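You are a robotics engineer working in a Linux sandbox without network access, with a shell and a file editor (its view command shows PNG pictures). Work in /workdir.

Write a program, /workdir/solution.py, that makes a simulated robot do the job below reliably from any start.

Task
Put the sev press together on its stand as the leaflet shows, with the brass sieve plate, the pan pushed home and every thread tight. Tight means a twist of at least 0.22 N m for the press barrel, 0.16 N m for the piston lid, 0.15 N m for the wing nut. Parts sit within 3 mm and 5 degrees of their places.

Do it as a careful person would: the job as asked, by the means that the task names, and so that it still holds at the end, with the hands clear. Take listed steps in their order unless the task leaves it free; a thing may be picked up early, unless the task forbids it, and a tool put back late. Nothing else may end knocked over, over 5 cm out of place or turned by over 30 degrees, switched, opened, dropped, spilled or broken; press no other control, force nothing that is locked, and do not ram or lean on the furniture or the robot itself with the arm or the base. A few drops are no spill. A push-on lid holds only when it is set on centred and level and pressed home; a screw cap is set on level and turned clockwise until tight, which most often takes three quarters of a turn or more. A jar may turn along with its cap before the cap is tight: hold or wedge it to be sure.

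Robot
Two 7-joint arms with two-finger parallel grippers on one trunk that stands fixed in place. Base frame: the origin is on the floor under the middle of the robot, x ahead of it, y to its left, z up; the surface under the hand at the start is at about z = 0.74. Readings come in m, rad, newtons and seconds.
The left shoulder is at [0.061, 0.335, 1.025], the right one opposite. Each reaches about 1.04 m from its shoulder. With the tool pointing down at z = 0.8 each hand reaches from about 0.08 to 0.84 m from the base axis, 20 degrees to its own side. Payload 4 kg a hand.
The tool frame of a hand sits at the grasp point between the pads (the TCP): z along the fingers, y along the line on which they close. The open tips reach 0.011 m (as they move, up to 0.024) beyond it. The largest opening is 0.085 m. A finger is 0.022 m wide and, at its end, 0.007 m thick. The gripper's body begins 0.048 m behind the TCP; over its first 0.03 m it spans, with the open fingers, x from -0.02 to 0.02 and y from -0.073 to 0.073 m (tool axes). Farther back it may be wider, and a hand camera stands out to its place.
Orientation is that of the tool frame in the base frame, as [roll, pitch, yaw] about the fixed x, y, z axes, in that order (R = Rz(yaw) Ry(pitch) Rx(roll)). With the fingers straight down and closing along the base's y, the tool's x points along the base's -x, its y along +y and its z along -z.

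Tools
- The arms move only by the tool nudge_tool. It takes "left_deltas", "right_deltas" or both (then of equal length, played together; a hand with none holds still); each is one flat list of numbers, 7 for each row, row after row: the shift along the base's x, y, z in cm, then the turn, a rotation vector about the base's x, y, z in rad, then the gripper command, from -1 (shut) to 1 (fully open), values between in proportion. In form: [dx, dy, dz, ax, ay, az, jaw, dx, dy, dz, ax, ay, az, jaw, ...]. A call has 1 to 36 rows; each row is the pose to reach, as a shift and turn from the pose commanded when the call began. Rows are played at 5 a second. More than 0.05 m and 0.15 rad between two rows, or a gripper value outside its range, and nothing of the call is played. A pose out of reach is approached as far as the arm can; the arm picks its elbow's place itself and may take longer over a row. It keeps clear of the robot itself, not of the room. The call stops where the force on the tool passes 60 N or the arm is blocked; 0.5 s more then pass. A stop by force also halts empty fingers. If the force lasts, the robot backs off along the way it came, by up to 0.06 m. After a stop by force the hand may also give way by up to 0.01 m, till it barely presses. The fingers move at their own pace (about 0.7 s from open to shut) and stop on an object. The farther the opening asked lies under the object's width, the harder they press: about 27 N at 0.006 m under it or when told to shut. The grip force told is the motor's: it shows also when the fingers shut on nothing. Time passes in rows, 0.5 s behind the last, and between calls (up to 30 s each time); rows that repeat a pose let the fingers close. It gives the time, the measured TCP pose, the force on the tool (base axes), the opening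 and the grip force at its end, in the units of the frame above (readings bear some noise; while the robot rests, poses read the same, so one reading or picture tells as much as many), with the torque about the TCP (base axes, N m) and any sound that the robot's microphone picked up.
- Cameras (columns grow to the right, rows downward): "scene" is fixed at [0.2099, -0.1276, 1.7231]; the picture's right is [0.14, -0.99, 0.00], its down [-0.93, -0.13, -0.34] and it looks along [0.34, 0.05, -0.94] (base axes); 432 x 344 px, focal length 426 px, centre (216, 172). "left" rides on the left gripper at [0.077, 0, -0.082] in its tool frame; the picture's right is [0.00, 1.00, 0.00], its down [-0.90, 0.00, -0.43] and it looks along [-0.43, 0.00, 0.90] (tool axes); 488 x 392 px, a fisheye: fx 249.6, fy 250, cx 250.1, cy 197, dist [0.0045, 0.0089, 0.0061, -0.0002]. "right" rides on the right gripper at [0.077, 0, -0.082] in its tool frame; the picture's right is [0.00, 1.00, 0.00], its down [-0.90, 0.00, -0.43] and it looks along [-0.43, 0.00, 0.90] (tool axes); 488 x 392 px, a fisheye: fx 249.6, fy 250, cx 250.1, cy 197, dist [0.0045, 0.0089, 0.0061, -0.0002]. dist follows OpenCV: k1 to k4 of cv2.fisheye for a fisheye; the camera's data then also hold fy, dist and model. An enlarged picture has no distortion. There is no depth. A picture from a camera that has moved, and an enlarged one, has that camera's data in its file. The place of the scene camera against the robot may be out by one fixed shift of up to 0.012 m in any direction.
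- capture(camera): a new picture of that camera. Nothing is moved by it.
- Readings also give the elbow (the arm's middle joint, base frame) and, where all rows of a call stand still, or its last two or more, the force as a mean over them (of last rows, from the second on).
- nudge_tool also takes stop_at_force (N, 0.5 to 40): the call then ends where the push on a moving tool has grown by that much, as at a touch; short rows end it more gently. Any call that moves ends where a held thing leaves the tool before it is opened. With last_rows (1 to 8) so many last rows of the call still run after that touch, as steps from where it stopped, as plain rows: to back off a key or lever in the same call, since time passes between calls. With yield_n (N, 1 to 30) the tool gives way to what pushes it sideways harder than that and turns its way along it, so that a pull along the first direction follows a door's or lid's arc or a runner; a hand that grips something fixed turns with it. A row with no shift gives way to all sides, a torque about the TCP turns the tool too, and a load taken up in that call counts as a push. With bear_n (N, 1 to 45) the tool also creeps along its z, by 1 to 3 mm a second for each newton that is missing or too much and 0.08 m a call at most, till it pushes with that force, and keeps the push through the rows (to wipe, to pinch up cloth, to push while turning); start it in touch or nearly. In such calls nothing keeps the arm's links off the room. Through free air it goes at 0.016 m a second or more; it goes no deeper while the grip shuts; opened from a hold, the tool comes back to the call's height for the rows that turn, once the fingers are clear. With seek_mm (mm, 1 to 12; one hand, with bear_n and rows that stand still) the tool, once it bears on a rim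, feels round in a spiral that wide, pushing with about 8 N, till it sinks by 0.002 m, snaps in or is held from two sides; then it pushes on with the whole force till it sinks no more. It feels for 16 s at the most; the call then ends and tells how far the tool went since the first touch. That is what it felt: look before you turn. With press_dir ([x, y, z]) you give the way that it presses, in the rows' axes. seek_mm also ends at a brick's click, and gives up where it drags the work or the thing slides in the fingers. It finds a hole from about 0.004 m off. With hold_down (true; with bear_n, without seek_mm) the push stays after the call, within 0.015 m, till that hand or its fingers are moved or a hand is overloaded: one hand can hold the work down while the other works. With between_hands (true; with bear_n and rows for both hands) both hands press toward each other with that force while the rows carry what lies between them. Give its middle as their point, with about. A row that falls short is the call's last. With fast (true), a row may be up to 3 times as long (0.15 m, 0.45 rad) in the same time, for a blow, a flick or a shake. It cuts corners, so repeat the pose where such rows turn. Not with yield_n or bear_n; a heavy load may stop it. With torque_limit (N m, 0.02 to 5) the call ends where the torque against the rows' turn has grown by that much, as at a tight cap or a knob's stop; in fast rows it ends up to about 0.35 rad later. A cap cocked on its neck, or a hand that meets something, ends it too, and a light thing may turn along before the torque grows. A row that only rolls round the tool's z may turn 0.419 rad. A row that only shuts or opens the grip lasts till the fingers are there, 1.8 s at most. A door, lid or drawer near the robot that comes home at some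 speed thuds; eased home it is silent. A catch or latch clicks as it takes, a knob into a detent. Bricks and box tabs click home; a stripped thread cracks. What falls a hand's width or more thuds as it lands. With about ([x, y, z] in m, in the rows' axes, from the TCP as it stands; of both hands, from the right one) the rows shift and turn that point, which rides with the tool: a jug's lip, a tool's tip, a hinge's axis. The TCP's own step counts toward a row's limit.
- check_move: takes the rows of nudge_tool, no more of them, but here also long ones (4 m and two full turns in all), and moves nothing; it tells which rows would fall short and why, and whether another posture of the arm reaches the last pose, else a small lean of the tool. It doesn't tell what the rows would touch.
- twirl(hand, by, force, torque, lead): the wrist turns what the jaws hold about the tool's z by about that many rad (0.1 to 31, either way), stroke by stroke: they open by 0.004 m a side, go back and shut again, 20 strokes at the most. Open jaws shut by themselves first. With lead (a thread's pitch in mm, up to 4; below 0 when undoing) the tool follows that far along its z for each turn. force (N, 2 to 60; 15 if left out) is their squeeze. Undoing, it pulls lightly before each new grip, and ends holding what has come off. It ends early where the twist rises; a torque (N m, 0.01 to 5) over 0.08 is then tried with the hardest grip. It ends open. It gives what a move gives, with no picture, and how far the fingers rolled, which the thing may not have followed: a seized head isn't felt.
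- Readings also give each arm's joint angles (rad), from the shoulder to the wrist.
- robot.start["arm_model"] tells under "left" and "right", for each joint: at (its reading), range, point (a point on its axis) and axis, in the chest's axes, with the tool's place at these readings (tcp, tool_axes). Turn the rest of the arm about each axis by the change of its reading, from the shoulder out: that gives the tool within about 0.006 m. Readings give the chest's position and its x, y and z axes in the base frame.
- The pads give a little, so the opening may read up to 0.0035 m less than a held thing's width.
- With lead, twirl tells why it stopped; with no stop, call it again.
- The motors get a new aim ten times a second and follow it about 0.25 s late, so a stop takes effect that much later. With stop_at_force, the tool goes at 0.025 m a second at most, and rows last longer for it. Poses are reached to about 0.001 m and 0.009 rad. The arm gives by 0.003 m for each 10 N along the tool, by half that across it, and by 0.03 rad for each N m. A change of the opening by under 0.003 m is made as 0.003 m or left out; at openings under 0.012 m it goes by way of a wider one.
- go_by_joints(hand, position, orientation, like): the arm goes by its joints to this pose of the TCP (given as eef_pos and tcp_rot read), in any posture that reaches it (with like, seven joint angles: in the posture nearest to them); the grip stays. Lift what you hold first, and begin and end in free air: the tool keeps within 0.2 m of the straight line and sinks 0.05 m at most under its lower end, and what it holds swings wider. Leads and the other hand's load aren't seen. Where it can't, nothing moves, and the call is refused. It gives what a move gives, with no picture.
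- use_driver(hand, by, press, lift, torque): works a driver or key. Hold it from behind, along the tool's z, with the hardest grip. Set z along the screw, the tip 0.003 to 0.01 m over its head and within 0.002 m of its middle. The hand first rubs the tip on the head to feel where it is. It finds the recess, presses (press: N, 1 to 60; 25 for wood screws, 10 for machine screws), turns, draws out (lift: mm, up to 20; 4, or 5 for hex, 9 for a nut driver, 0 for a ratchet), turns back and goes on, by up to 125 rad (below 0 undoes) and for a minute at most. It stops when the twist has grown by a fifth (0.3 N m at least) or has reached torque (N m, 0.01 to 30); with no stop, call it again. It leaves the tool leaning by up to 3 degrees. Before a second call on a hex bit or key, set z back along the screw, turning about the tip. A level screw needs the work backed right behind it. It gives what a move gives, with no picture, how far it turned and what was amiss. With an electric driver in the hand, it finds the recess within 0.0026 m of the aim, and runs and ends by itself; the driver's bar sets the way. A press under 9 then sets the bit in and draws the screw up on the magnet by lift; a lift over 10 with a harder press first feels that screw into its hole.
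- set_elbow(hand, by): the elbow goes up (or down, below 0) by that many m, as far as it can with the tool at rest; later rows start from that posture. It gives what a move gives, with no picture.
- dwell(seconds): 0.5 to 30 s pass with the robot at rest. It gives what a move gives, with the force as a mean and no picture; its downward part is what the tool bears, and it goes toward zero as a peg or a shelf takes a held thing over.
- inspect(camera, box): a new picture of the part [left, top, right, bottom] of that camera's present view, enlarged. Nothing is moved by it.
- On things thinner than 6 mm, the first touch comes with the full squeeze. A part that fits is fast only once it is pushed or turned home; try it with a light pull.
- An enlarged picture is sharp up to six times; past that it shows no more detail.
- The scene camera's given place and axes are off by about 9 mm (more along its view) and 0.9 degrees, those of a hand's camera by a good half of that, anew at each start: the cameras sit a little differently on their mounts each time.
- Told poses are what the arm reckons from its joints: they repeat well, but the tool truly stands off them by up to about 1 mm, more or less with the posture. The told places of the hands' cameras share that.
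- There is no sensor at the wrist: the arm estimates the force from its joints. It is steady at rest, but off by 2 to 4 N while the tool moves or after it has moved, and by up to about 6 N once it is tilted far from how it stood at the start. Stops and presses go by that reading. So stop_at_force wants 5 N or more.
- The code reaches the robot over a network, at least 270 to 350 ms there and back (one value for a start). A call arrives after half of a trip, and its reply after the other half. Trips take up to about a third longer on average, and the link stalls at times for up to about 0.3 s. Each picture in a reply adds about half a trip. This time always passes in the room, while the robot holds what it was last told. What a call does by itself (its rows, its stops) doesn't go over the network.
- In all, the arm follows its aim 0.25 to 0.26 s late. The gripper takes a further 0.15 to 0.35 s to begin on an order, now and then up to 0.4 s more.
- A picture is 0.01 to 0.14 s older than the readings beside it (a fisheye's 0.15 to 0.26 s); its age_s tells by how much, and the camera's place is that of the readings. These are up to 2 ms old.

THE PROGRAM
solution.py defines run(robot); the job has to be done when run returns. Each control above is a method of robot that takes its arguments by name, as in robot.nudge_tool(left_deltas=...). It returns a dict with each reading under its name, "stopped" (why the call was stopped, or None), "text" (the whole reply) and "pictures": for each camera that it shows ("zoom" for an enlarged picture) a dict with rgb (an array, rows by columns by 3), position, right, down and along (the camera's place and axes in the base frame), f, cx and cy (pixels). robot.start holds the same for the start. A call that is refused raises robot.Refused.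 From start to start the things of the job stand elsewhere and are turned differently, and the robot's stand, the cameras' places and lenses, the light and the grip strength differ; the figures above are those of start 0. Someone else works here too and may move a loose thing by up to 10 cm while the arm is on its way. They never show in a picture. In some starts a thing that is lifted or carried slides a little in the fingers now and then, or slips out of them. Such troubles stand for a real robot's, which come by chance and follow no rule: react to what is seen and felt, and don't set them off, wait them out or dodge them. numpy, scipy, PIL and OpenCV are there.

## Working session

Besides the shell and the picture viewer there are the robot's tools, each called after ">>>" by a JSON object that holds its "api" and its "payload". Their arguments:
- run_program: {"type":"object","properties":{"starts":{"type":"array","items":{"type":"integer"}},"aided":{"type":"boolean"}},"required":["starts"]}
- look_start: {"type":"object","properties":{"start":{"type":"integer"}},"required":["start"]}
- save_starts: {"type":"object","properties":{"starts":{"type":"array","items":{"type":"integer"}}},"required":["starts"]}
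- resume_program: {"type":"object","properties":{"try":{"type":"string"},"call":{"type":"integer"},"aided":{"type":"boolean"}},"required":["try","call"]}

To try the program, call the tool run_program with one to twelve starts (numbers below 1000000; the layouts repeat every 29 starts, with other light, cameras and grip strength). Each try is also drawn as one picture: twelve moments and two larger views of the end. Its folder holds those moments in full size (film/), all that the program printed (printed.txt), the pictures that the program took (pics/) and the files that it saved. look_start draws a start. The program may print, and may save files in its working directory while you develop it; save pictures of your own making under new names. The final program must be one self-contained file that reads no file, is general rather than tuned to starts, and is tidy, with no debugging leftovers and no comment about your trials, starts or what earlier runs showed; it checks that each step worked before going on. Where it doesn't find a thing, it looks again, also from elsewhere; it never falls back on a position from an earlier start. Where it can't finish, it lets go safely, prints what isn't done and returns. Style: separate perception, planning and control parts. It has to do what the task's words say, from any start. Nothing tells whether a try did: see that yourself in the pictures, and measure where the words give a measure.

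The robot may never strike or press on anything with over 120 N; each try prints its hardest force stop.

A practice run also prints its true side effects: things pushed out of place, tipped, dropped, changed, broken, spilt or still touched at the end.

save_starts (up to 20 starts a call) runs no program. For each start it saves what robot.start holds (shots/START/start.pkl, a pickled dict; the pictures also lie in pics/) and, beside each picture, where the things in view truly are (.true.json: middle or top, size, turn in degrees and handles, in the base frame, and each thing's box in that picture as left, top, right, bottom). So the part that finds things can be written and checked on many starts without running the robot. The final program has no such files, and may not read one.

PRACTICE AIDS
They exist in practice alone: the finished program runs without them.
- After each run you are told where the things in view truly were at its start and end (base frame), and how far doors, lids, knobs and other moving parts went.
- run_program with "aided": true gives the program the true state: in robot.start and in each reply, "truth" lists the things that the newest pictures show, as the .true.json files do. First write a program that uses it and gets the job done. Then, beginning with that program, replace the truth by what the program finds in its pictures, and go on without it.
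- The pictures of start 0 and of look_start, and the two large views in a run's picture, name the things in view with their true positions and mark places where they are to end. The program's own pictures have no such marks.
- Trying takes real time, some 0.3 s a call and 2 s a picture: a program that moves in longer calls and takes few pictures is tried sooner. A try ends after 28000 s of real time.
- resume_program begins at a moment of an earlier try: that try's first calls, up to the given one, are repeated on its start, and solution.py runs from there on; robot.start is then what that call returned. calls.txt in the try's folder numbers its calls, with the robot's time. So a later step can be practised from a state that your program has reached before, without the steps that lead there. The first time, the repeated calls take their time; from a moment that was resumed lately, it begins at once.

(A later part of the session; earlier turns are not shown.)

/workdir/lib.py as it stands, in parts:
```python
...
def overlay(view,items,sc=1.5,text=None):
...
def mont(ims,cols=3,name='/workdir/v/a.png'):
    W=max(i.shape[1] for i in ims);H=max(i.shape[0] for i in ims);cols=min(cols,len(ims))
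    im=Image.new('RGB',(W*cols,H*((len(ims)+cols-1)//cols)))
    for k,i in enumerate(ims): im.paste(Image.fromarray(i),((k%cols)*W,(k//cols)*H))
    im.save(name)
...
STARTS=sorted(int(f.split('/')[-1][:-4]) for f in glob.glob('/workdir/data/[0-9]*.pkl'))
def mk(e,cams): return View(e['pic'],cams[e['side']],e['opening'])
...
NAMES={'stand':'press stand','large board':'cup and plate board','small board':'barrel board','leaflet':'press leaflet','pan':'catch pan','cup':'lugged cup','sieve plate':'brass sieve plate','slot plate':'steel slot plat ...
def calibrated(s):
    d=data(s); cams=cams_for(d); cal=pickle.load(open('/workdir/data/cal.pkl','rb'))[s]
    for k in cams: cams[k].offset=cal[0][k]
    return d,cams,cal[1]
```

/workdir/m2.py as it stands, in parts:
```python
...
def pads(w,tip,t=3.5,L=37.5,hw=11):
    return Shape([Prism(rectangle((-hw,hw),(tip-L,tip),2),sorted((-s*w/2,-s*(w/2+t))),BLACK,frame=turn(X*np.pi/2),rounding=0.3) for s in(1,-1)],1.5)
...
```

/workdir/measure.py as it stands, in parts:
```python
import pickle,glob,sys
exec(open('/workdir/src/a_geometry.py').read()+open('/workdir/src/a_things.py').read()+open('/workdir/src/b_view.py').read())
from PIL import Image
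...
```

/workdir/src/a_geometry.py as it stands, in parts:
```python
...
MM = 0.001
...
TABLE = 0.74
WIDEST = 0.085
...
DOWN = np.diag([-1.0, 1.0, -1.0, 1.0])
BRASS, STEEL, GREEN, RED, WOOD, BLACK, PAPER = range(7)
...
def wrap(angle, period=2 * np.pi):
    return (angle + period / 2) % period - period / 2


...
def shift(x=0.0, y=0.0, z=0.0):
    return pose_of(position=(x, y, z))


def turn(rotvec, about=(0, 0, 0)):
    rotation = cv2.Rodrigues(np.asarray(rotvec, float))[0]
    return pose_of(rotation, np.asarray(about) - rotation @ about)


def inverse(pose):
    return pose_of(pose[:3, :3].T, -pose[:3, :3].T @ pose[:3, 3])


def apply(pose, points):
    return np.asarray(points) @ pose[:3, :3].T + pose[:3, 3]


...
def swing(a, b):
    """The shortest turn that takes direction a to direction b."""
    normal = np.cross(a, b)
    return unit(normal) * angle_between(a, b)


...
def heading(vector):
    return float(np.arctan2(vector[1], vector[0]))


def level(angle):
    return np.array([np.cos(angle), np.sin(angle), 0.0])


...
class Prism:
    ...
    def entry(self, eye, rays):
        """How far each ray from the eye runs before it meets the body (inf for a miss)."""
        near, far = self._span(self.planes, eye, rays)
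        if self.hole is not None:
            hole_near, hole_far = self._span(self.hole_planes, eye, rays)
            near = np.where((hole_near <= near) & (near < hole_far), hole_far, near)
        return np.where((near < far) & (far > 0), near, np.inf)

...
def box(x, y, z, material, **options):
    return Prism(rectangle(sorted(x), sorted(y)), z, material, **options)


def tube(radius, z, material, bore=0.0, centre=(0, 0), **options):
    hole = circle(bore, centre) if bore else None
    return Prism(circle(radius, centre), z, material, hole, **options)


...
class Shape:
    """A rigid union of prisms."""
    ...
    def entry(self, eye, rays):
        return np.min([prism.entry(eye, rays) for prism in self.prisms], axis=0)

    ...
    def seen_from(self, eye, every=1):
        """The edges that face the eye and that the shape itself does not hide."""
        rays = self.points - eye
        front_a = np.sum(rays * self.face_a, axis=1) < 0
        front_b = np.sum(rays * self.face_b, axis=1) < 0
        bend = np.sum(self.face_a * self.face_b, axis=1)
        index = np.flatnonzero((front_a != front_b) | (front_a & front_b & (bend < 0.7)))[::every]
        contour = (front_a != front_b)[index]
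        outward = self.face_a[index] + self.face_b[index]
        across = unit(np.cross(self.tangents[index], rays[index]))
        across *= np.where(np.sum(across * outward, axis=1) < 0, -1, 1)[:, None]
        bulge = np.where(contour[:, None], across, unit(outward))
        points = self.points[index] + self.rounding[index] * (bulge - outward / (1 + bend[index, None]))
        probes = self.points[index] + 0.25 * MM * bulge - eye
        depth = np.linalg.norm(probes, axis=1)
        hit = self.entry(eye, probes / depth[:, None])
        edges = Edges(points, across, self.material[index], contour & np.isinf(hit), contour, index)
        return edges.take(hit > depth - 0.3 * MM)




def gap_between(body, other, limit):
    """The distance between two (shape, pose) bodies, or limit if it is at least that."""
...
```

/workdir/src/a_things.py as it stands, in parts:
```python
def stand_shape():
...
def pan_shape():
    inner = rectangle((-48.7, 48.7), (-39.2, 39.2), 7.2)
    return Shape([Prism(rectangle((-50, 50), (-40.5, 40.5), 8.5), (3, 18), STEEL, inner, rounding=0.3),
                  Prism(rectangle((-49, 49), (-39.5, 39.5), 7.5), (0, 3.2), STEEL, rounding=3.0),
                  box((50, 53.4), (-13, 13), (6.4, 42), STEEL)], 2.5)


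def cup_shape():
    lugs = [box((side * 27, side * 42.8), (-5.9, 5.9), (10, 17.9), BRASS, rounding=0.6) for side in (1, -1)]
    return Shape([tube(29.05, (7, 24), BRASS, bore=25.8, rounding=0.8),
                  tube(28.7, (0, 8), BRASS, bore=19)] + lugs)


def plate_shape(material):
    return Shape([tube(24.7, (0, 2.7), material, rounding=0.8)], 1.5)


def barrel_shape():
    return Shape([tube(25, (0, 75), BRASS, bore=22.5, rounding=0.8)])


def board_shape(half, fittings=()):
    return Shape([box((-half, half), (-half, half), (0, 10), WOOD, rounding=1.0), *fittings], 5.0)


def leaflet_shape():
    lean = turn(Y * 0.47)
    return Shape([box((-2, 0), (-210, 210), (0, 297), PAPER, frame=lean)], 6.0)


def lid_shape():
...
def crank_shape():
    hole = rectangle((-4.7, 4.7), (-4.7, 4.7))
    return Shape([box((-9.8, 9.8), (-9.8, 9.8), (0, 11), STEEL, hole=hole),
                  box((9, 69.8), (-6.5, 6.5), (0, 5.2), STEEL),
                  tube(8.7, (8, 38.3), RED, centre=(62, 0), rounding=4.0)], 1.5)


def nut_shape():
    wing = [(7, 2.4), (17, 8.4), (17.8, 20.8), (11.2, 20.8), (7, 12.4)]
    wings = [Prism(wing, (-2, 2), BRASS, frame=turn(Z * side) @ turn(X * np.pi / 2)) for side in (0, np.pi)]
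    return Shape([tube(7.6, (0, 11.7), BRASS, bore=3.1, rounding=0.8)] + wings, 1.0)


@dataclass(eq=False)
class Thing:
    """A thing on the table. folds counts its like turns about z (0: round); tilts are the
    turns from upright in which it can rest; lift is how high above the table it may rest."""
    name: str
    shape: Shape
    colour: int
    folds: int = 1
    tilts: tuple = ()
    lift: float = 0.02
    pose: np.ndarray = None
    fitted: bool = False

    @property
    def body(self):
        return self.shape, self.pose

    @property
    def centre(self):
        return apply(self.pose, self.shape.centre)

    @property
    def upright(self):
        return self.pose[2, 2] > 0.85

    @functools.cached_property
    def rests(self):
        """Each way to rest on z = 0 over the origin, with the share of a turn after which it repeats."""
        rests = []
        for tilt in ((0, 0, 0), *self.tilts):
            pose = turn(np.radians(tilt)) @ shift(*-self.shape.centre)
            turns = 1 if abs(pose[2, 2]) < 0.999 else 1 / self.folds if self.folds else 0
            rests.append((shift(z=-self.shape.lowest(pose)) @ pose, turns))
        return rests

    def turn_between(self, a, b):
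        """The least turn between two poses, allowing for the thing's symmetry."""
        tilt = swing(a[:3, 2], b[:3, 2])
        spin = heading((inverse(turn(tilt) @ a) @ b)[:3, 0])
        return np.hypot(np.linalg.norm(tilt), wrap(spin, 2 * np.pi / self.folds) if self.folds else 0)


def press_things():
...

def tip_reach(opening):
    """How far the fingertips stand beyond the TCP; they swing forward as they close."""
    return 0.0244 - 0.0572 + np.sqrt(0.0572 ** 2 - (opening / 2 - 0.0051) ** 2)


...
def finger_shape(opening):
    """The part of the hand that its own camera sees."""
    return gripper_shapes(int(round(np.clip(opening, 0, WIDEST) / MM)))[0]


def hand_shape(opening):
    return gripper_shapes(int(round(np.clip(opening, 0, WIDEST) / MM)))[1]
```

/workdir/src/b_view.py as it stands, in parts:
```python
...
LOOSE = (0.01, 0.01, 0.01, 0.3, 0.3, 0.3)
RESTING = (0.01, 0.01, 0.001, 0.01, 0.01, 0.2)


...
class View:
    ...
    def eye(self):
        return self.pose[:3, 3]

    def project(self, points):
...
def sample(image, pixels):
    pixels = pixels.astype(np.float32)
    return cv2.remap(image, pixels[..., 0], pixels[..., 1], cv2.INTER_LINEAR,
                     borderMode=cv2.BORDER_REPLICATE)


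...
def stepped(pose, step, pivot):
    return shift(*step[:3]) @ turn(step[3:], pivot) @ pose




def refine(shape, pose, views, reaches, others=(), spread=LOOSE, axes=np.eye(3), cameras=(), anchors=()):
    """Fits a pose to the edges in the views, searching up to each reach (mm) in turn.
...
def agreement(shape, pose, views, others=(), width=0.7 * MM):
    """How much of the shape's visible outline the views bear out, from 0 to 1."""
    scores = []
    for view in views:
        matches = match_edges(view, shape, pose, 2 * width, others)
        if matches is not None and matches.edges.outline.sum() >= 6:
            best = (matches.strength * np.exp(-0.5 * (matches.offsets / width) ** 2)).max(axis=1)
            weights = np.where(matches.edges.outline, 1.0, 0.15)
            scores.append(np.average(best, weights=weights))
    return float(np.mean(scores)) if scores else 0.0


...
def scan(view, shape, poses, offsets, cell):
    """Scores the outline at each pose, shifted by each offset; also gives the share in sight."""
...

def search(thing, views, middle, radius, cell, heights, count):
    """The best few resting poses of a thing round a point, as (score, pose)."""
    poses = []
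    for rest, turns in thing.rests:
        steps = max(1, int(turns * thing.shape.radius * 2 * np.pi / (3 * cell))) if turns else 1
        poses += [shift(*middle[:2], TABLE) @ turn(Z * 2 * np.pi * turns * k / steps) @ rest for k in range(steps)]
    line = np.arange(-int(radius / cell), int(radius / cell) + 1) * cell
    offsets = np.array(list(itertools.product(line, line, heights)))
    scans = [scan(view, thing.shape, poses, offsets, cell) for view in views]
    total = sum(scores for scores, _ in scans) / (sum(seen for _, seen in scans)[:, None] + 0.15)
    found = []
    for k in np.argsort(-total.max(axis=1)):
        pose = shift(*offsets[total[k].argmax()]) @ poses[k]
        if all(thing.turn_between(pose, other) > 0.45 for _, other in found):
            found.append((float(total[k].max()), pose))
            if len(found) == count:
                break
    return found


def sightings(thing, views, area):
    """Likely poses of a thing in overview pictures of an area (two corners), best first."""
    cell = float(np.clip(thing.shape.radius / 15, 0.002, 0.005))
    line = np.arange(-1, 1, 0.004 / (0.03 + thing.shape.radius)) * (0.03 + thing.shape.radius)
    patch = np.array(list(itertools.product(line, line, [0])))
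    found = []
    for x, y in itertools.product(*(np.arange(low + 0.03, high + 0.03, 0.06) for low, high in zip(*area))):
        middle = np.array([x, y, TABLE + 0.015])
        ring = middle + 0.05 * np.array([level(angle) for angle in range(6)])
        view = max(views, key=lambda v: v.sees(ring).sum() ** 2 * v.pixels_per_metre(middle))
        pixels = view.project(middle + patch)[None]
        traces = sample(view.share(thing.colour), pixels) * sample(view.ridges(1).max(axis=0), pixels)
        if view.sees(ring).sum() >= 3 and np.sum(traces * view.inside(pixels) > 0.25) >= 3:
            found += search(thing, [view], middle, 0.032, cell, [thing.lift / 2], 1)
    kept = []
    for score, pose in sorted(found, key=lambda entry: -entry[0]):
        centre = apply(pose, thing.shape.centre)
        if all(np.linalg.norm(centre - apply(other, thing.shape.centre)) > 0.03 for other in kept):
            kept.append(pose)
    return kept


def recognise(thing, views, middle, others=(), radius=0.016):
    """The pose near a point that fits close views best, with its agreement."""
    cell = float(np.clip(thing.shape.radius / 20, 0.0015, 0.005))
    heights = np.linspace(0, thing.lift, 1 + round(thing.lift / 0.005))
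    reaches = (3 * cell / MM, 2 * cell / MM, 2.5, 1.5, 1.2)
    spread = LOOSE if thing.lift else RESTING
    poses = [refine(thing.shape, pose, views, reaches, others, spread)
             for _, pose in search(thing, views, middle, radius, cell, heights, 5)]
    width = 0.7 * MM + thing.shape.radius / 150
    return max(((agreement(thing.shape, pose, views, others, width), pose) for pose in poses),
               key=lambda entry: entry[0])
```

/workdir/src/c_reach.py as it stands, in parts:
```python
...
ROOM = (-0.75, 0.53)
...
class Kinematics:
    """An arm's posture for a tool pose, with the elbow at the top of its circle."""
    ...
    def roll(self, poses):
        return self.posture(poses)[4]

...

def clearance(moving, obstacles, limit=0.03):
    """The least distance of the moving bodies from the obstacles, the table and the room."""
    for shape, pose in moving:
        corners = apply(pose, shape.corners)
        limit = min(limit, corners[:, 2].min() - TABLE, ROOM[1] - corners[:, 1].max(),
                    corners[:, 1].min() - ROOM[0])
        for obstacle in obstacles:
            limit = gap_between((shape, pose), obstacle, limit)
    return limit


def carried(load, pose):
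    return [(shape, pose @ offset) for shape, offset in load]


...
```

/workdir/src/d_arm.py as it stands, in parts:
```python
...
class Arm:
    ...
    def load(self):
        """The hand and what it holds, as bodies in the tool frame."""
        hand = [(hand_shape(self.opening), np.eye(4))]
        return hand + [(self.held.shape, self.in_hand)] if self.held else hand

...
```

View /workdir/v/a.png

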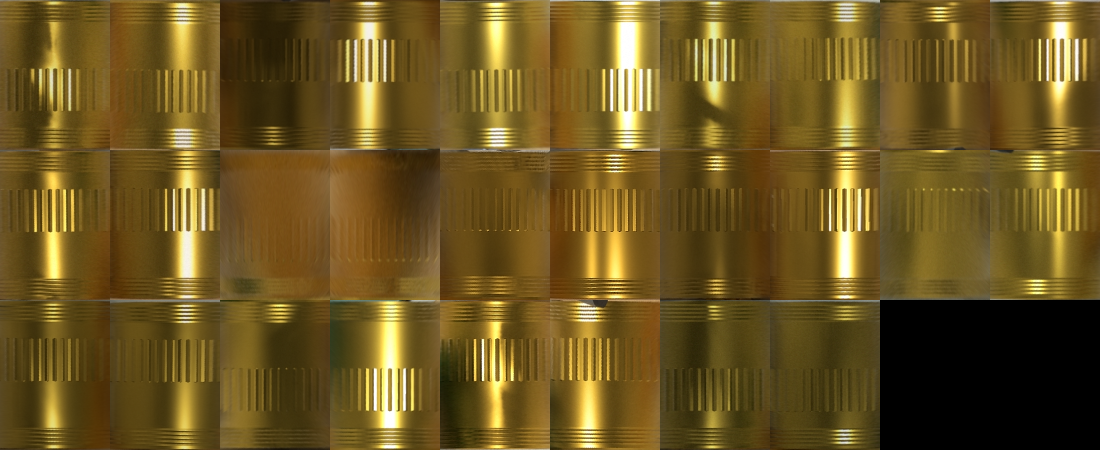

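```bash
cd /workdir; python - <<'E'
import re
p='src/b_view.py'; s=open(p).read()
s=s.replace('''    return shift(*step[:3]) @ turn(step[3:], pivot) @ pose




''','''    return shift(*step[:3]) @ turn(step[3:], pivot) @ pose


''')
s=s.replace('''    return float(np.mean(scores)) if scores else 0.0
''','''    return float(np.prod(scores) ** (1 / len(scores))) if scores else 0.0
''')
a=s.index('def search(')
b=s.index('def sightings(')
s=s[:a]+'''def best_places(shape, poses, views, offsets, cell):
    """Each pose at its best offset, as (score, pose), best first."""
    scans = [scan(view, shape, poses, offsets, cell) for view in views]
    total = sum(scores for scores, _ in scans) / (sum(seen for _, seen in scans)[:, None] + 0.15)
    return [(float(total[k].max()), shift(*offsets[total[k].argmax()]) @ poses[k])
            for k in np.argsort(-total.max(axis=1))]


def grid(radius, cell, heights=None):
    line = np.arange(-int(radius / cell), int(radius / cell) + 1) * cell
    return np.array(list(itertools.product(line, line, line if heights is None else heights)))


def search(thing, views, middle, radius, cell, heights, count):
    """The best few distinct resting poses of a thing round a point, as (score, pose)."""
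    poses = []
    for rest, turns in thing.rests:
        steps = max(1, int(turns * thing.shape.radius * 2 * np.pi / (3 * cell))) if turns else 1
        poses += [shift(*middle[:2], TABLE) @ turn(Z * 2 * np.pi * turns * k / steps) @ rest for k in range(steps)]
    found = []
    for score, pose in best_places(thing.shape, poses, views, grid(radius, cell, heights), cell):
        if len(found) < count and all(thing.turn_between(pose, other) > 0.45 for _, other in found):
            found.append((score, pose))
    return found


def tipped(thing, views, pose, cell):
    """The best pose among those tipped a little from the given one."""
    centre = apply(pose, thing.shape.centre)
    poses = [turn(rotvec, centre) @ pose for rotvec in grid(0.35, 0.17, (-0.12, 0, 0.12))]
    return best_places(thing.shape, poses, views, grid(3.5 * cell, cell), cell)[0][1]


'''+s[b:]
a=s.index('def recognise(')
s=s[:a]+'''def laid_flat(thing, pose):
    """The nearest pose in which the thing rests flat, or None if it is well off all of them."""
    ups = [rest[2, :3] for rest, _ in thing.rests]
    if not thing.folds:
        ups = [turn(Z * (heading(pose[2]) - heading(up)))[:3, :3] @ up for up in ups]
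    tilt = min((swing(pose[:3, :3] @ up, Z) for up in ups), key=np.linalg.norm)
    return turn(tilt, apply(pose, thing.shape.centre)) @ pose if np.linalg.norm(tilt) < 0.12 else None


def polish(thing, views, pose, others=(), reaches=(2.5, 1.5, 1.2)):
    """Refines a pose, taking it as flat unless a tilt fits better; gives (agreement, pose)."""
    width = 0.7 * MM + thing.shape.radius / 150
    pose = refine(thing.shape, pose, views, reaches, others, LOOSE if thing.lift else RESTING)
    fits = [(agreement(thing.shape, pose, views, others, width), pose)]
    flat = laid_flat(thing, pose) if thing.lift else None
    if flat is not None:
        flat = refine(thing.shape, flat, views, (2, 1.5, 1.2), others, FLAT)
        fits.append((agreement(thing.shape, flat, views, others, width) + 0.015, flat))
    return max(fits, key=lambda fit: fit[0])


def recognise(thing, views, middle, others=(), radius=0.016):
    """The pose near a point that fits close views best, as (agreement, pose)."""
    cell = float(np.clip(thing.shape.radius / 20, 0.0015, 0.005))
    heights = np.linspace(0, thing.lift, 1 + round(thing.lift / 0.005))
    reaches = (3 * cell / MM, 2 * cell / MM, 2.5, 1.5, 1.2)
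    poses = [pose for _, pose in search(thing, views, middle, radius, cell, heights, 6)]
    if thing.lift:
        poses += [tipped(thing, views, pose, cell) for pose in poses]
    return max((polish(thing, views, pose, others, reaches) for pose in poses), key=lambda fit: fit[0])


def knurl_balance(pose, views):
    """How much more ribbed the barrel's upper half is than its lower half, as a logarithm."""
    ribbing = np.full(2, 1e-4)
    for view in views:
        angles = heading(apply(inverse(pose), view.eye)) + np.linspace(-1, 1, 100)
        ring = 25 * np.array([level(angle) for angle in angles])
        for k, low in enumerate((23, 42)):
            points = apply(pose, (ring + np.linspace(low, low + 10, 12)[:, None, None] * Z) * MM)
            line = np.log(sample(view.rgb[..., 1], view.project(points)).mean(axis=0) + 0.05)
            ribs = line - np.convolve(np.pad(line, 4, mode="edge"), np.ones(9) / 9, "valid")
            ribbing[k] += np.median(np.abs(ribs))
    return float(np.log(ribbing[1] / ribbing[0]))


def find_leaflet(shape, views):
    """The pose of the leaflet, which stands at the back of the table and faces the robot."""
    poses = [shift(x, y, TABLE) @ turn(Z * yaw) for x in np.arange(0.7, 1.0, 0.06)
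             for y in np.arange(-0.18, 0.2, 0.06) for yaw in np.linspace(-0.2, 0.2, 9)]
    best = best_places(shape, poses, views, grid(0.031, 0.006, [0]), 0.006)[:4]
    fits = [refine(shape, pose, views, (15, 10, 6, 4), spread=RESTING) for _, pose in best]
    return max(((agreement(shape, pose, views, width=0.003), pose) for pose in fits), key=lambda fit: fit[0])
'''
s=s.replace('''RESTING = (0.01, 0.01, 0.001, 0.01, 0.01, 0.2)
''','''FLAT = (0.01, 0.01, 0.01, 0.003, 0.003, 0.2)
RESTING = (0.01, 0.01, 0.001, 0.01, 0.01, 0.2)
''')
open(p,'w').write(s)
p='src/a_geometry.py'; s=open(p).read()
s=s.replace('0.3 * MM)\n\n\n\n\ndef gap','0.3 * MM)\n\n\ndef gap')
if not s.endswith('\n\n\n'): s+='\n\n'
open(p,'w').write(s)
p='src/a_things.py'; s=open(p).read()
if not s.endswith('\n\n\n'): s+='\n\n'
open(p,'w').write(s)
E
cat > t3.py <<'E'
from lib import *
things=press_things()
for s in map(int,sys.argv[1:]) if sys.argv[1:] else STARTS:
    d,cams,sp=calibrated(s); sv=[mk(e,cams) for e in d['views'] if e['tag']=='survey']; line=f'{s}:'; t0=time.time(); res={}
    for th in things[3:]:
        tr=d['truth'].get(NAMES[th.name])
        if th.name=='leaflet':
            a,p=find_leaflet(th.shape,sv); line+=f" leaflet a{a:.2f} {((p[:2,3]+[.0965,0]-tr['centre'][:2])*1e3).round(0) if tr else p[:2,3].round(3)} {time.time()-t0:.0f}s;"; res[th.name]=p; continue
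        vs=[mk(x,cams) for x in d['views'] if x['tag']==NAMES[th.name]]
        a,p=recognise(th,vs,np.array(tr['centre'])+np.random.RandomState(s).randn(3)*.004); res[th.name]=p
        line+=f" {th.name.split()[0]} a{a:.2f} e{np.linalg.norm(apply(p,th.shape.centre)-tr['centre'])*1e3:.1f} t{np.degrees(np.arccos(p[2,2]))-tr['tilt']:.0f}"
        if th.name=='barrel': line+=f' k{knurl_balance(p,vs):.1f}'
        line+=';'
    print(line,f'{time.time()-t0:.0f}s',flush=True); pickle.dump(res,open(f'data/found{s}.pkl','wb'))
E
export OMP_NUM_THREADS=1; (python t3.py 0 2 4 6 7 8 13 >o1.txt 2>&1 & python t3.py 17 18 19 20 21 23 25 >o2.txt 2>&1; wait); cat o1.txt o2.txt
```

```text
0: leaflet a0.43 [2. 3.] 1s; pan a0.43 e1.2 t1; cup a0.62 e1.4 t0; sieve a0.73 e0.9 t0; slot a0.73 e1.3 t0; barrel a0.40 e0.5 t0 k-2.1; lid a0.49 e1.1 t-0; crank a0.44 e0.8 t0; wing a0.64 e0.8 t0; 15s
2: leaflet a0.46 [3. 2.] 1s; pan a0.46 e1.7 t0; cup a0.66 e0.7 t0; sieve a0.67 e0.3 t0; slot a0.76 e2.4 t0; barrel a0.44 e0.6 t0 k-2.2; lid a0.40 e0.2 t0; crank a0.39 e1.3 t-1; wing a0.50 e0.2 t-0; 14s
4: leaflet a0.44 [3. 1.] 1s; pan a0.51 e0.7 t0; cup a0.57 e0.8 t0; sieve a0.63 e0.6 t0; slot a0.75 e2.6 t0; barrel a0.42 e1.7 t-0 k2.1; lid a0.39 e2.0 t0; crank a0.44 e0.6 t0; wing a0.48 e1.4 t-0; 15s
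6: leaflet a0.44 [5. 5.] 1s; pan a0.46 e1.1 t0; cup a0.62 e1.1 t0; sieve a0.68 e1.7 t0; slot a0.76 e2.1 t0; barrel a0.41 e1.4 t-0 k2.1; lid a0.48 e1.3 t0; crank a0.43 e1.0 t-1; wing a0.60 e0.8 t2; 14s
7: leaflet a0.46 [3. 2.] 1s; pan a0.43 e0.7 t0; cup a0.61 e0.7 t0; sieve a0.67 e0.8 t0; slot a0.73 e1.9 t0; barrel a0.39 e0.6 t-0 k-2.6; lid a0.44 e0.8 t-0; crank a0.40 e0.7 t0; wing a0.60 e0.6 t0; 14s
8: leaflet a0.47 [ 5. -5.] 1s; pan a0.44 e1.8 t0; cup a0.43 e1.4 t0; sieve a0.67 e2.1 t0; slot a0.74 e1.9 t0; barrel a0.48 e0.9 t0 k2.6; lid a0.47 e1.2 t0; crank a0.46 e1.4 t0; wing a0.61 e1.8 t-0; 14s
13: leaflet a0.45 [  1. -13.] 1s; pan a0.40 e0.7 t0; cup a0.65 e0.3 t0; sieve a0.70 e0.7 t0; slot a0.73 e0.9 t0; barrel a0.51 e1.8 t0 k1.6; lid a0.42 e1.8 t0; crank a0.44 e1.6 t0; wing a0.54 e1.9 t-0; 14s
17: leaflet a0.44 [0. 1.] 1s; pan a0.47 e0.9 t0; cup a0.65 e0.8 t0; sieve a0.70 e1.0 t0; slot a0.74 e1.9 t0; barrel a0.51 e0.9 t-0 k2.5; lid a0.49 e0.6 t0; crank a0.47 e0.3 t0; wing a0.64 e0.6 t-2; 15s
18: leaflet a0.49 [3. 4.] 1s; pan a0.47 e1.0 t0; cup a0.67 e0.9 t0; sieve a0.70 e0.2 t0; slot a0.75 e2.0 t0; barrel a0.51 e0.6 t-0 k-2.3; lid a0.46 e0.5 t-0; crank a0.45 e0.9 t-0; wing a0.62 e0.3 t0; 14s
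19: leaflet a0.46 [5. 5.] 1s; pan a0.49 e0.7 t0; cup a0.65 e0.6 t0; sieve a0.71 e1.3 t0; slot a0.73 e1.4 t0; barrel a0.40 e0.7 t25 k-2.5; lid a0.35 e0.5 t-0; crank a0.42 e0.7 t0; wing a0.54 e0.8 t1; 15s
20: leaflet a0.46 [  5. -13.] 1s; pan a0.46 e4.8 t5; cup a0.64 e0.9 t0; sieve a0.61 e1.5 t0; slot a0.73 e1.4 t0; barrel a0.51 e0.4 t-1 k2.6; lid a0.48 e1.4 t-0; crank a0.40 e0.6 t0; wing a0.69 e0.9 t1; 13s
21: leaflet a0.45 [4. 6.] 1s; pan a0.46 e1.0 t0; cup a0.61 e0.8 t0; sieve a0.71 e1.0 t0; slot a0.73 e1.1 t0; barrel a0.44 e1.4 t0 k3.1; lid a0.51 e1.8 t0; crank a0.48 e1.4 t0; wing a0.53 e1.2 t0; 14s
23: leaflet a0.49 [ 4. -3.] 1s; pan a0.48 e0.7 t0; cup a0.68 e1.1 t0; sieve a0.59 e0.6 t0; slot a0.76 e0.4 t0; barrel a0.43 e0.6 t0 k-2.5; lid a0.41 e1.0 t1; crank a0.43 e0.8 t-1; wing a0.53 e0.4 t0; 14s
25: leaflet a0.47 [ 4. -4.] 1s; pan a0.53 e0.3 t0; cup a0.64 e0.9 t0; sieve a0.66 e0.8 t0; slot a0.74 e2.1 t0; barrel a0.41 e1.1 t0 k2.5; lid a0.43 e0.9 t-0; crank a0.44 e1.0 t-1; wing a0.54 e1.2 t0; 15s
```

```bash
cd /workdir; cat > t4.py <<'E'
from lib import *
T={t.name:t for t in press_things()}
d,cams,sp=calibrated(20); res=pickle.load(open(f'data/found20.pkl','rb')); th=T['pan']; tr=d['truth']['catch pan']; print(tr)
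vs=[mk(x,cams) for x in d['views'] if x['tag']=='catch pan']
ims=[overlay(v,[(th.shape,res['pan'])],1.2) for v in vs]
for sc,p in search(th,vs,np.array(tr['centre']),0.016,.0033,np.linspace(0,.02,5),3):
    q=refine(th.shape,p,vs,(10,6.6,2.5,1.5,1.2),spread=FLAT)
    print(sc,apply(p,th.shape.centre),apply(q,th.shape.centre),agreement(th.shape,q,vs,width=.00115))
mont(ims,2)
E
OMP_NUM_THREADS=1 python t4.py
```

```text
{'name': 'catch pan', 'centre': [0.757, 0.375, 0.771], 'size': [0.081, 0.104, 0.042], 'yaw': -91.0, 'tilt': 0, 'foot_top_z': [0.75, 0.792]}
0.509997523108194 [0.757  0.3783 0.776 ] [0.75703049 0.37558248 0.77162362] 0.443628136307727
0.45386674792267556 [0.7603 0.375  0.776 ] [0.76046157 0.37526313 0.77134969] 0.37689746813085195
0.3279815662575331 [0.7669 0.3882 0.776 ] [0.7684551  0.38647983 0.77148143] 0.22803296458250952
```

View /workdir/v/a.png

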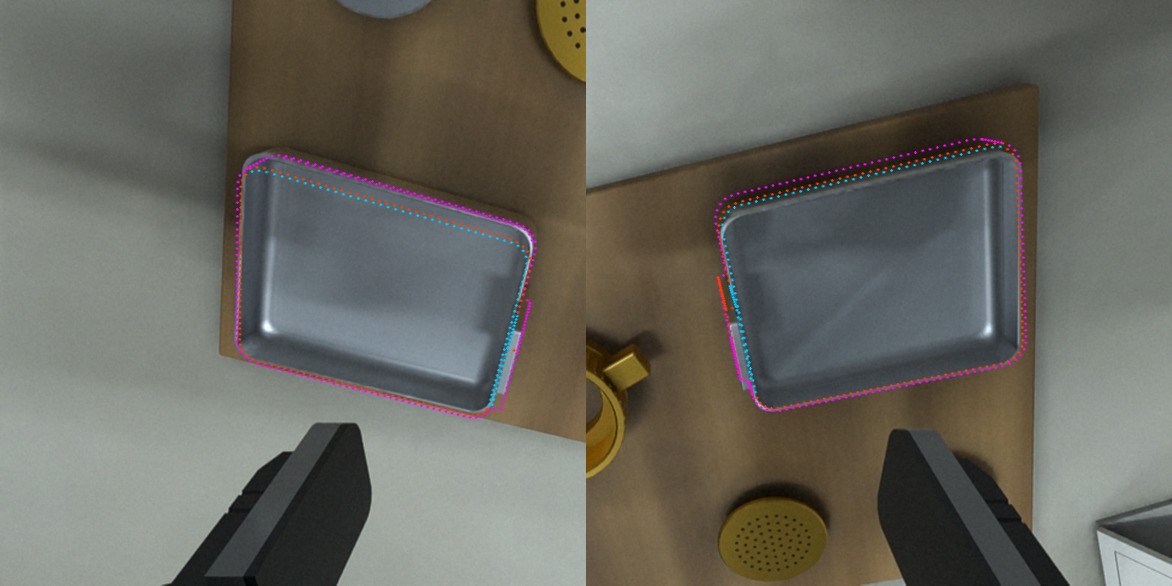

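```bash
cd /workdir; python - <<'E'
p='src/b_view.py'; s=open(p).read()
a=s.index('def polish('); b=s.index('def knurl_balance')
s=s[:a]+'''def polish(thing, views, pose, others=(), reaches=(2.5, 1.5, 1.2)):
    """Refines a pose, taking it as flat unless a tilt fits clearly better; gives (agreement, pose)."""
    width = 0.7 * MM + thing.shape.radius / 150
    free = refine(thing.shape, pose, views, reaches, others, LOOSE if thing.lift else RESTING)
    fits = [(agreement(thing.shape, free, views, others, width), free)]
    for start in (pose, free) if thing.lift else ():
        flat = laid_flat(thing, start)
        if flat is not None:
            flat = refine(thing.shape, flat, views, reaches, others, FLAT)
            fits.append((agreement(thing.shape, flat, views, others, width) + 0.03, flat))
    return max(fits, key=lambda fit: fit[0])


def recognise(thing, views, middle, others=(), radius=0.016):
    """The pose near a point that fits close views best, as (agreement, pose)."""
    cell = float(np.clip(thing.shape.radius / 20, 0.0015, 0.005))
    heights = np.linspace(0, thing.lift, 1 + round(thing.lift / 0.005))
    reaches = (3 * cell / MM, 2 * cell / MM, 2.5, 1.5, 1.2)
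    poses = [pose for _, pose in search(thing, views, middle, radius, cell, heights, 6 if thing.lift else 2)]
    if thing.lift:
        poses += [tipped(thing, views, pose, cell) for pose in poses]
    return max((polish(thing, views, pose, others, reaches) for pose in poses), key=lambda fit: fit[0])


'''+s[b:]
open(p,'w').write(s)

p='src/a_things.py'; s=open(p).read()
a=s.index('def board_shape'); b=s.index('def leaflet_shape')
s=s[:a]+'''def board_shape(half, fittings=()):
    return Shape([box((-half, half), (-half, half), (0, 10), WOOD, rounding=1.0), *fittings], 5.0)


def railed_board_shape():
    return board_shape(100, [box((-66, -54), (5, 85), (10, 17), WOOD), tube(2.8, (10, 17), WOOD, centre=(-60, -60))])


'''+s[b:]
a=s.index('@dataclass(eq=False)\nclass Thing'); b=s.index('def tip_reach')
s=s[:a]+'''@dataclass(eq=False)
class Thing:
    """A thing on the table. match is the agreement with pictures that a true pose reaches; folds
    counts its like turns about z (0: round); tilts are the turns from upright in which it can
    rest; lift is how high above the table it may rest."""
    name: str
    shape: Shape
    colour: int
    match: float
    folds: int = 1
    tilts: tuple = ()
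    lift: float = 0.02
    pose: np.ndarray = None
    fitted: bool = False

    @property
    def body(self):
        return self.shape, self.pose

    @property
    def centre(self):
        return apply(self.pose, self.shape.centre)

    @functools.cached_property
    def rests(self):
        """Each way to rest on z = 0 over the origin, with the share of a turn after which it repeats."""
        rests = []
        for tilt in ((0, 0, 0), *self.tilts):
            pose = turn(np.radians(tilt)) @ shift(*-self.shape.centre)
            turns = 1 if abs(pose[2, 2]) < 0.999 else 1 / self.folds if self.folds else 0
            rests.append((shift(z=-self.shape.lowest(pose)) @ pose, turns))
        return rests

    def twins(self, pose):
        """The poses that the thing's symmetry makes the same as this one."""
        if not self.folds:
            pose = pose @ turn(Z * (heading(pose[2]) - np.pi / 2))
        count = self.folds or 24
        return np.array([pose @ turn(Z * 2 * np.pi * k / count) for k in range(count)])

    def turn_between(self, a, b):
        """The least turn between two poses, allowing for the thing's symmetry."""
        tilt = swing(a[:3, 2], b[:3, 2])
        spin = heading((inverse(turn(tilt) @ a) @ b)[:3, 0])
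        return np.hypot(np.linalg.norm(tilt), wrap(spin, 2 * np.pi / self.folds) if self.folds else 0)


def press_things():
    return [Thing("stand", stand_shape(), GREEN, 0.40, lift=0),
            Thing("large board", board_shape(110), WOOD, 0.40, 4, lift=0),
            Thing("small board", railed_board_shape(), WOOD, 0.40, 4, lift=0),
            Thing("leaflet", leaflet_shape(), PAPER, 0.35, lift=0),
            Thing("pan", pan_shape(), STEEL, 0.41),
            Thing("cup", cup_shape(), BRASS, 0.48, 2, ((180, 0, 0), (90, 0, 0))),
            Thing("sieve plate", plate_shape(BRASS), BRASS, 0.57, 0),
            Thing("slot plate", plate_shape(STEEL), STEEL, 0.60, 0),
            Thing("barrel", barrel_shape(), BRASS, 0.39, 0, ((90, 0, 0),)),
            Thing("crank", crank_shape(), RED, 0.39, 1, ((90, 0, 0), (-90, 0, 0))),
            Thing("lid", lid_shape(), BRASS, 0.37, 0, ((90, 0, 0), (115, 0, 0))),
            Thing("wing nut", nut_shape(), BRASS, 0.47, 2, ((90, 0, 0), (180, 0, 0)))]


'''+s[b:]
open(p,'w').write(s)

p='src/c_reach.py'; s=open(p).read()
s=s.lstrip('\n')
a=s.index('def clearance('); b=s.index('def carried')
s=s[:a]+'''def clearance(moving, obstacles, limit=0.03, floor=TABLE):
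    """The least distance of the moving bodies from the obstacles, the table and the room."""
    for shape, pose in moving:
        corners = apply(pose, shape.corners)
        limit = min(limit, corners[:, 2].min() - floor, ROOM[1] - corners[:, 1].max(),
                    corners[:, 1].min() - ROOM[0])
        for obstacle in obstacles:
            if limit > 0:
                limit = gap_between((shape, pose), obstacle, limit)
    return limit


'''+s[b:]
s=s.rstrip('\n')+'\n\n\n'
open(p,'w').write(s)
for p in ('src/b_view.py','src/d_arm.py'):
    s=open(p).read().strip('\n')+'\n\n\n'; open(p,'w').write(s)
E
cat > src/c_tasks.py <<'E'
SLANTS = (35, 45, 55, 65, 90, 115, 125, 135, 145, 180)
APPROACH = 0.045
SPOTS = list(itertools.product((0.40, 0.36, 0.44), (0.0, -0.08, 0.08, -0.16, 0.16, -0.24, 0.24)))

# Ways to pinch each part: the heading of the closing line (degrees) and the width along it, the
# point that it passes through, the tool's leans about it, how far the tips may reach past the
# point (mm), the greatest lean with which the part can be fitted, and a cost.
PINCHES = {
    "pan": [(0, 3.4, (51.7, 0, 32), (0, 15, 30), (12, 8, 4), 30, 0.0)],
    "cup": [(90, 58.1, (0, 0, 19), (0, 15, 30), (6, 4, 2), 30, 0.0),
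            (65, 58.1, (0, 0, 19), (0, 15), (6, 4), 15, 0.3),
            (115, 58.1, (0, 0, 19), (0, 15), (6, 4), 15, 0.3),
            (90, 58.1, (0, 0, 13), SLANTS, (8, 4), -1, 0.3)],
    "sieve plate": [(0, 49.4, (0, 0, 1.35), (0, 12, 24), (2.6, 0.9), 24, 0.0)],
    "barrel": [(0, 50.0, (0, 0, 55), (0,), (16, 8), 0, 0.0),
               (0, 50.0, (0, 0, 40), SLANTS, (12, 6), -1, 0.0),
               (0, 50.0, (0, 0, 58), SLANTS[:5], (10,), -1, 0.4),
               (0, 50.0, (0, 0, 20), SLANTS[2:], (10,), -1, 0.4)],
    "lid": [(0, 59.4, (0, 0, 17), (0,), (3,), 0, 0.0),
            (0, 59.4, (0, 0, 13.6), SLANTS, (10, 7, 4), -1, 0.0)],
    "crank": [(90, 19.6, (0, 0, 5.5), (0, 15, 30), (3.5, 1.5, -0.5), 30, 0.0),
              (0, 17.4, (62, 0, 23), (0, *SLANTS), (7, 4), -1, 0.3),
              (90, 17.4, (62, 0, 23), (0, 20), (10,), -1, 0.5)],
    "wing nut": [(0, 35.6, (0, 0, 12.5), (0,), (7, 4), 0, 0.0),
                 (0, 35.6, (0, 0, 12.5), SLANTS[1:5], (5, 3, 1.5, 0, -1.5), -1, 0.0),
                 (0, 35.6, (0, 0, 17), SLANTS[5:], (4, 1.5, -1), -1, 0.3),
                 *[(side * roll, width, (0, 0, 12.5), SLANTS[2:5], (8.5, 7.5, 6.5, 5, 4, 3), -1, 0.3)
                   for side in (1, -1) for roll, width in ((12, 35.6), (23, 34.3))]],
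}


@dataclass(eq=False)
class Grasp:
    """A pinch: the tool's pose in the thing's frame and the width between the pads."""
    tool: np.ndarray
    width: float
    fits: bool
    cost: float


def contact_length(shape, tool, width):
    """The length over which the shorter of the two pads touches the shape."""
    x, y, z = apply(inverse(tool), shape.points).T
    under = (np.abs(x) < 0.010) & (np.abs(tip_reach(width) - 0.0188 - z) < 0.018)
    touches = [under & (side * y > width / 2 - 0.8 * MM) for side in (1, -1)]
    return min(np.hypot(np.ptp(x[touch]), np.ptp(z[touch])) if touch.any() else 0.0 for touch in touches)


@functools.lru_cache(maxsize=None)
def grasps_of(thing):
    grasps = []
    for bearing, width, point, leans, depths, fit_lean, cost in PINCHES[thing.name]:
        bearing, width = np.radians(bearing), width * MM
        for lean, depth in itertools.product({side * lean for lean in leans for side in (1, -1)}, depths):
            tool = (shift(*np.array(point) * MM) @ turn(level(bearing) * np.radians(lean))
                    @ turn(Z * (bearing + np.pi / 2)) @ DOWN @ shift(z=depth * MM - tip_reach(width)))
            length = contact_length(thing.shape, tool, width)
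            if length > 1.2 * MM and gap_between((finger_shape(width + 0.004), tool), (thing.shape, np.eye(4)), MM) > 0.6 * MM:
                price = cost + 2 * MM / length + 0.025 * (max(depths) - depth) + 0.01 * abs(lean) * (abs(lean) <= fit_lean)
                grasps += [Grasp(tool @ turn(Z * flip), width, abs(lean) <= fit_lean, price) for flip in (0, np.pi)]
    return grasps


@dataclass
class Move:
    """Which arm takes a thing, how, and the poses along which the thing is then set down."""
    arm: object
    grasp: Grasp
    source: np.ndarray
    opening: float
    way: np.ndarray
    cost: float


def posture_cost(kinematics, tools, width):
    """What it costs to bring the tool to each pose: infinite out of reach or into the table."""
    slack = np.minimum(kinematics.slack(tools), kinematics.slack(tools @ shift(z=-APPROACH)) + 0.003)
    lowest = (tools[..., 2, :3] @ hand_shape(width).corners.T).min(axis=-1) + tools[..., 2, 3]
    cost = 12 * np.maximum(0.03 - slack, 0) + 0.6 * (1 + tools[..., 2, 2]) ** 2 + 0.04 * np.abs(kinematics.roll(tools))
    return np.where((slack > 0.002) & (lowest > TABLE + 0.4 * MM), cost, np.inf)


class Planner:
    """Finds how to bring one thing to its seat, setting it down on the way where it must.

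    floors are bodies that the fingers may come very near; the obstacles need more room. Each of
    the ways is a row of poses that ends at the seat.
    """

    def __init__(self, thing, arms, floors, obstacles, ways):
        self.thing, self.arms, self.floors, self.obstacles = thing, arms, floors, obstacles
        self.ways = np.array(ways)
        self.known = {}

    def next_move(self):
        """The first move of the shortest plan, and how often that plan sets the thing down."""
        for stops in range(4):
            move = self.move(self.thing.pose, stops)
            if move:
                return move, stops
        return None, None

    def recall(self, method, *arguments):
        key = (method.__name__, *(a.tobytes() if isinstance(a, np.ndarray) else a for a in arguments))
        if key not in self.known:
            self.known[key] = method(*arguments)
        return self.known[key]

    def stagings(self, stops):
        """Ways down onto free spots of the table: upright at the last stop, also lying before."""
        rests = [turn(X * tilt) @ shift(*-self.thing.shape.centre) for tilt in (0, np.pi / 2, -np.pi / 2)]
        reach = self.thing.shape.radius + 0.03
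        disc = Shape([tube(reach / MM, (1, 90), PAPER)], 8.0)
        spots = [shift(*spot, TABLE) for spot in SPOTS]
        spots = [spot for spot in spots if clearance([(disc, spot)], self.floors + self.obstacles, floor=0) > 0][:9]
        poses = [spot @ turn(Z * k * np.pi / 6) @ shift(z=-self.thing.shape.lowest(rest)) @ rest
                 for rest in rests[:1 if stops == 1 else 3] for spot in spots for k in range(12)]
        return np.array([[shift(z=0.025) @ pose, pose] for pose in poses]).reshape(-1, 2, 4, 4)

    def crowding(self, arm, tools, opening):
        """What it costs to have the hand at these poses: infinite where it is too near to things."""
        hands = [(hand_shape(opening), tool) for tool in tools]
        parked = [(hand_shape(WIDEST), other.rest) for other in self.arms if other is not arm]
        gap = 3 * clearance(hands, self.floors, 0.003)
        gap = clearance(hands, self.obstacles + parked, gap, floor=0)
        return 1.5 * (1 - gap / 0.009) ** 2 if gap > 1.2 * MM else np.inf

    def access(self, arm, grasp, pose, outward=(0.0, 0.015, 0.03, APPROACH)):
        """The cost and the opening with which the hand can come at, or leave, the thing."""
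        tool = pose @ grasp.tool
        best, closed = (np.inf, None), self.crowding(arm, [tool], grasp.width)
        for extra, penalty in ((0.022, 0.0), (0.013, 0.15), (0.008, 0.5)):
            if closed + penalty < best[0]:
                opening = min(grasp.width + extra, WIDEST)
                cost = self.crowding(arm, [tool @ shift(z=-back) for back in outward], opening)
                best = min(best, (max(cost, closed) + penalty, opening), key=lambda entry: entry[0])
        return best

    def way_costs(self, arm, grasp, stops):
        ways = self.recall(self.stagings, stops) if stops else self.ways
        costs = posture_cost(arm.kinematics, ways @ grasp.tool, grasp.width).max(axis=1)
        return ways, costs + (0.001 * np.arange(len(ways)) if stops else 0)

    def delivery(self, arm, grasp, stops):
        """The cost and the way of setting the thing down from this grasp so that the plan can go on."""
        ways, costs = self.recall(self.way_costs, arm, grasp, stops)
        best = (np.inf, None)
        for k in np.argsort(costs)[:40]:
            if costs[k] >= best[0] - 0.25:
                break
            cost = costs[k] + max(self.crowding(arm, ways[k] @ grasp.tool, grasp.width),
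                                  self.access(arm, grasp, ways[k][-1], (0.0, APPROACH))[0])
            if cost < best[0] and stops:
                onward = self.recall(self.move, ways[k][-1], stops - 1)
                cost = cost + 0.1 * onward.cost if onward else np.inf
            best = min(best, (cost, ways[k]), key=lambda entry: entry[0])
        return best

    def move(self, pose, stops):
        """The cheapest move from this pose in a plan with so many stops, or None."""
        sources, options = self.thing.twins(pose), []
        for arm, grasp in itertools.product(self.arms, grasps_of(self.thing)):
            if stops or grasp.fits:
                costs = posture_cost(arm.kinematics, sources @ grasp.tool, grasp.width) + grasp.cost
                if np.isfinite(costs).any():
                    onward = self.recall(self.way_costs, arm, grasp, stops)[1].min(initial=np.inf)
                    options += [(cost + onward, cost, arm, grasp, source) for cost, source in zip(costs, sources)]
        best = None
        for bound, cost, arm, grasp, source in sorted(options, key=lambda option: option[0]):
            limit = best.cost - 0.15 if best else np.inf
            if bound >= limit:
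                break
            access, opening = self.recall(self.access, arm, grasp, source)
            if bound + access < limit:
                onward, way = self.recall(self.delivery, arm, grasp, stops)
                if cost + access + onward < limit:
                    best = Move(arm, grasp, source, opening, way, cost + access + onward)
        return best


E
cat > t5.py <<'E'
from lib import *
class A:
    def __init__(s,st,side):
        s.side=side; s.kinematics=Kinematics(st['arm_model'][side],st['chest position']); s.rest=shift(.42,.38*s.kinematics.outward,1.06)@turn(Z*np.pi)@DOWN
H={'cup':56,'sieve plate':85,'barrel':67,'lid':124.5,'crank':182.5,'wing nut':193.5}
T0=press_things()
for th in T0:
    if th.name in PINCHES: t0=time.time(); g=grasps_of(th); print(th.name,len(g),sum(x.fits for x in g),f'{time.time()-t0:.1f}',end='; ')
print()
for s in map(int,sys.argv[1:]):
    d,cams,sp=calibrated(s); T={t.name:t for t in T0}; res=pickle.load(open(f'data/found{s}.pkl','rb'))
    st=pickle.load(open(f'shots/{s}/start.pkl','rb')); arms=[A(st,k) for k in('left','right')]
    for k,t in T.items():
        t.pose=res.get(k); t.fitted=False
    T['stand'].pose=sp
    vs=[mk(x,cams) for x in d['views'] if x['tag']=='press barrel']
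    if knurl_balance(T['barrel'].pose,vs)<0: T['barrel'].pose=T['barrel'].pose@turn(X*np.pi,T['barrel'].shape.centre)
    for k in('large board','small board'):
        tr=d['truth'][NAMES[k]]; T[k].pose=shift(*tr['centre'][:2],TABLE)@turn(Z*np.radians(tr['yaw']+90))
    for n in ['pan','cup','sieve plate','barrel','lid','crank','wing nut']:
        th=T[n]
        if n=='pan': ways=[[sp@shift(.1,0,.04),sp@shift(.1,0,.009),sp@shift(.05,0,.009),sp@shift(.018,0,.008)]]
        else:
            seat=sp@shift(z=H[n]*MM)@turn(Z*np.pi/2)
            ways=[[shift(z=.03)@p,p] for p in (th.twins(seat) if n in('cup','barrel','lid','sieve plate') else [seat@turn(Z*k*np.pi/6) for k in range(12)])]
        fl=[t.body for t in T.values() if t.fitted or 'board' in t.name or t.name=='stand']; ob=[t.body for t in T.values() if t is not th and not(t.fitted or 'board' in t.name or t.name=='stand')]
        line=f'{s} {n}:'
        for it in range(4):
            t0=time.time(); m,stops=Planner(th,arms,fl,ob,ways).next_move()
            if m is None: line+=f' NONE {time.time()-t0:.1f}s'; break
            lean=lambda p:np.degrees(np.arccos(-(p@m.grasp.tool)[2,2]))
            line+=f' [{stops} {m.arm.side[0]} c{m.cost:.2f} lean {lean(m.source):.0f}>{lean(m.way[-1]):.0f} o{(m.opening-m.grasp.width)*1e3:.0f} {time.time()-t0:.1f}s]'
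            th.pose=m.way[-1]
            if not stops: break
        th.pose=ways[0][-1] if n!='sieve plate' else sp@shift(z=.064); th.fitted=True; print(line,flush=True)
E
export OMP_NUM_THREADS=1; (python t3.py 0 2 4 6 7 8 13 >o1.txt 2>&1 & python t3.py 17 18 19 20 21 23 25 >o2.txt 2>&1; wait); cat o1.txt o2.txt | grep -E "^(20|8|19|17)"; timeout 500 python t5.py 0 6
```

```text
8: leaflet a0.47 [ 5. -5.] 1s; pan a0.46 e1.8 t0; cup a0.43 e1.4 t0; sieve a0.68 e2.1 t0; slot a0.75 e1.9 t0; barrel a0.50 e1.0 t0 k2.6; crank a0.48 e1.4 t0; lid a0.49 e1.2 t0; wing a0.63 e1.8 t-0; 15s
17: leaflet a0.44 [0. 1.] 1s; pan a0.49 e0.8 t0; cup a0.67 e0.8 t0; sieve a0.72 e1.0 t0; slot a0.76 e1.8 t0; barrel a0.52 e0.9 t-0 k2.5; crank a0.49 e0.3 t0; lid a0.51 e0.7 t0; wing a0.64 e0.6 t-2; 18s
19: leaflet a0.46 [5. 5.] 1s; pan a0.51 e0.7 t0; cup a0.66 e0.6 t0; sieve a0.73 e1.3 t0; slot a0.74 e1.4 t0; barrel a0.40 e0.7 t25 k-2.5; crank a0.44 e0.7 t0; lid a0.36 e0.5 t-0; wing a0.54 e0.8 t1; 17s
20: leaflet a0.46 [  5. -13.] 1s; pan a0.47 e0.5 t0; cup a0.65 e1.0 t0; sieve a0.63 e1.5 t0; slot a0.75 e1.4 t0; barrel a0.52 e0.4 t-1 k2.6; crank a0.40 e0.6 t0; lid a0.50 e1.4 t-0; wing a0.69 e0.9 t1; 16s
pan 22 22 0.0; cup 134 54 0.0; sieve plate 20 20 0.0; barrel 124 4 0.0; crank 88 30 0.1; lid 122 2 0.0; wing nut 404 4 0.1; 
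0 pan: [0 l c0.55 lean 1>0 o22 0.1s]
0 cup: [0 r c0.22 lean 0>0 o22 0.1s]
0 sieve plate: [0 l c0.19 lean 0>0 o22 0.1s]
0 barrel: [1 r c0.36 lean 47>45 o22 0.3s] [0 r c0.06 lean 0>0 o22 0.0s]
0 lid: [1 r c0.53 lean 47>45 o22 0.2s] [0 r c0.24 lean 0>0 o22 0.0s]
0 crank: [0 r c0.40 lean 0>0 o22 0.1s]
0 wing nut: [1 l c0.77 lean 45>45 o22 0.5s] [0 r c0.37 lean 0>0 o22 0.0s]
6 pan: [0 l c0.67 lean 0>0 o22 0.1s]
6 cup: [0 l c0.33 lean 0>0 o22 0.1s]
6 sieve plate: [0 l c0.19 lean 0>0 o22 0.0s]
6 barrel: [1 l c0.29 lean 47>45 o22 0.3s] [0 r c0.06 lean 0>0 o22 0.0s]
6 lid: [0 r c0.17 lean 0>0 o22 0.0s]
6 crank: [0 l c0.28 lean 11>0 o22 0.0s]
6 wing nut: NONE 1.0s
```

```bash
cd /workdir; python - <<'E'
p='src/c_tasks.py'; s=open(p).read()
s=s.replace('''    cost = 12 * np.maximum(0.03 - slack, 0) + 0.6 * (1 + tools[..., 2, 2]) ** 2 + 0.04 * np.abs(kinematics.roll(tools))
''','''    cost = (12 * np.maximum(0.03 - slack, 0) + 0.04 * np.abs(kinematics.roll(tools))
            + 0.6 * (1 + tools[..., 2, 2]) ** 2 + 0.5 * np.abs(tools[..., 2, 1]))
''')
open(p,'w').write(s)
E
export OMP_NUM_THREADS=1; (python t5.py 2 4 6 7 8 13 >o1.txt 2>&1 & python t5.py 17 18 19 20 21 23 25 >o2.txt 2>&1; wait); cat o1.txt o2.txt | grep -E "NONE|\[[23] |c[1-9]\.|Err|rror"
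```

```text
Still running in the background as job /tmp/bash_jobs.1000/64182040a440 (pid 2683).
```

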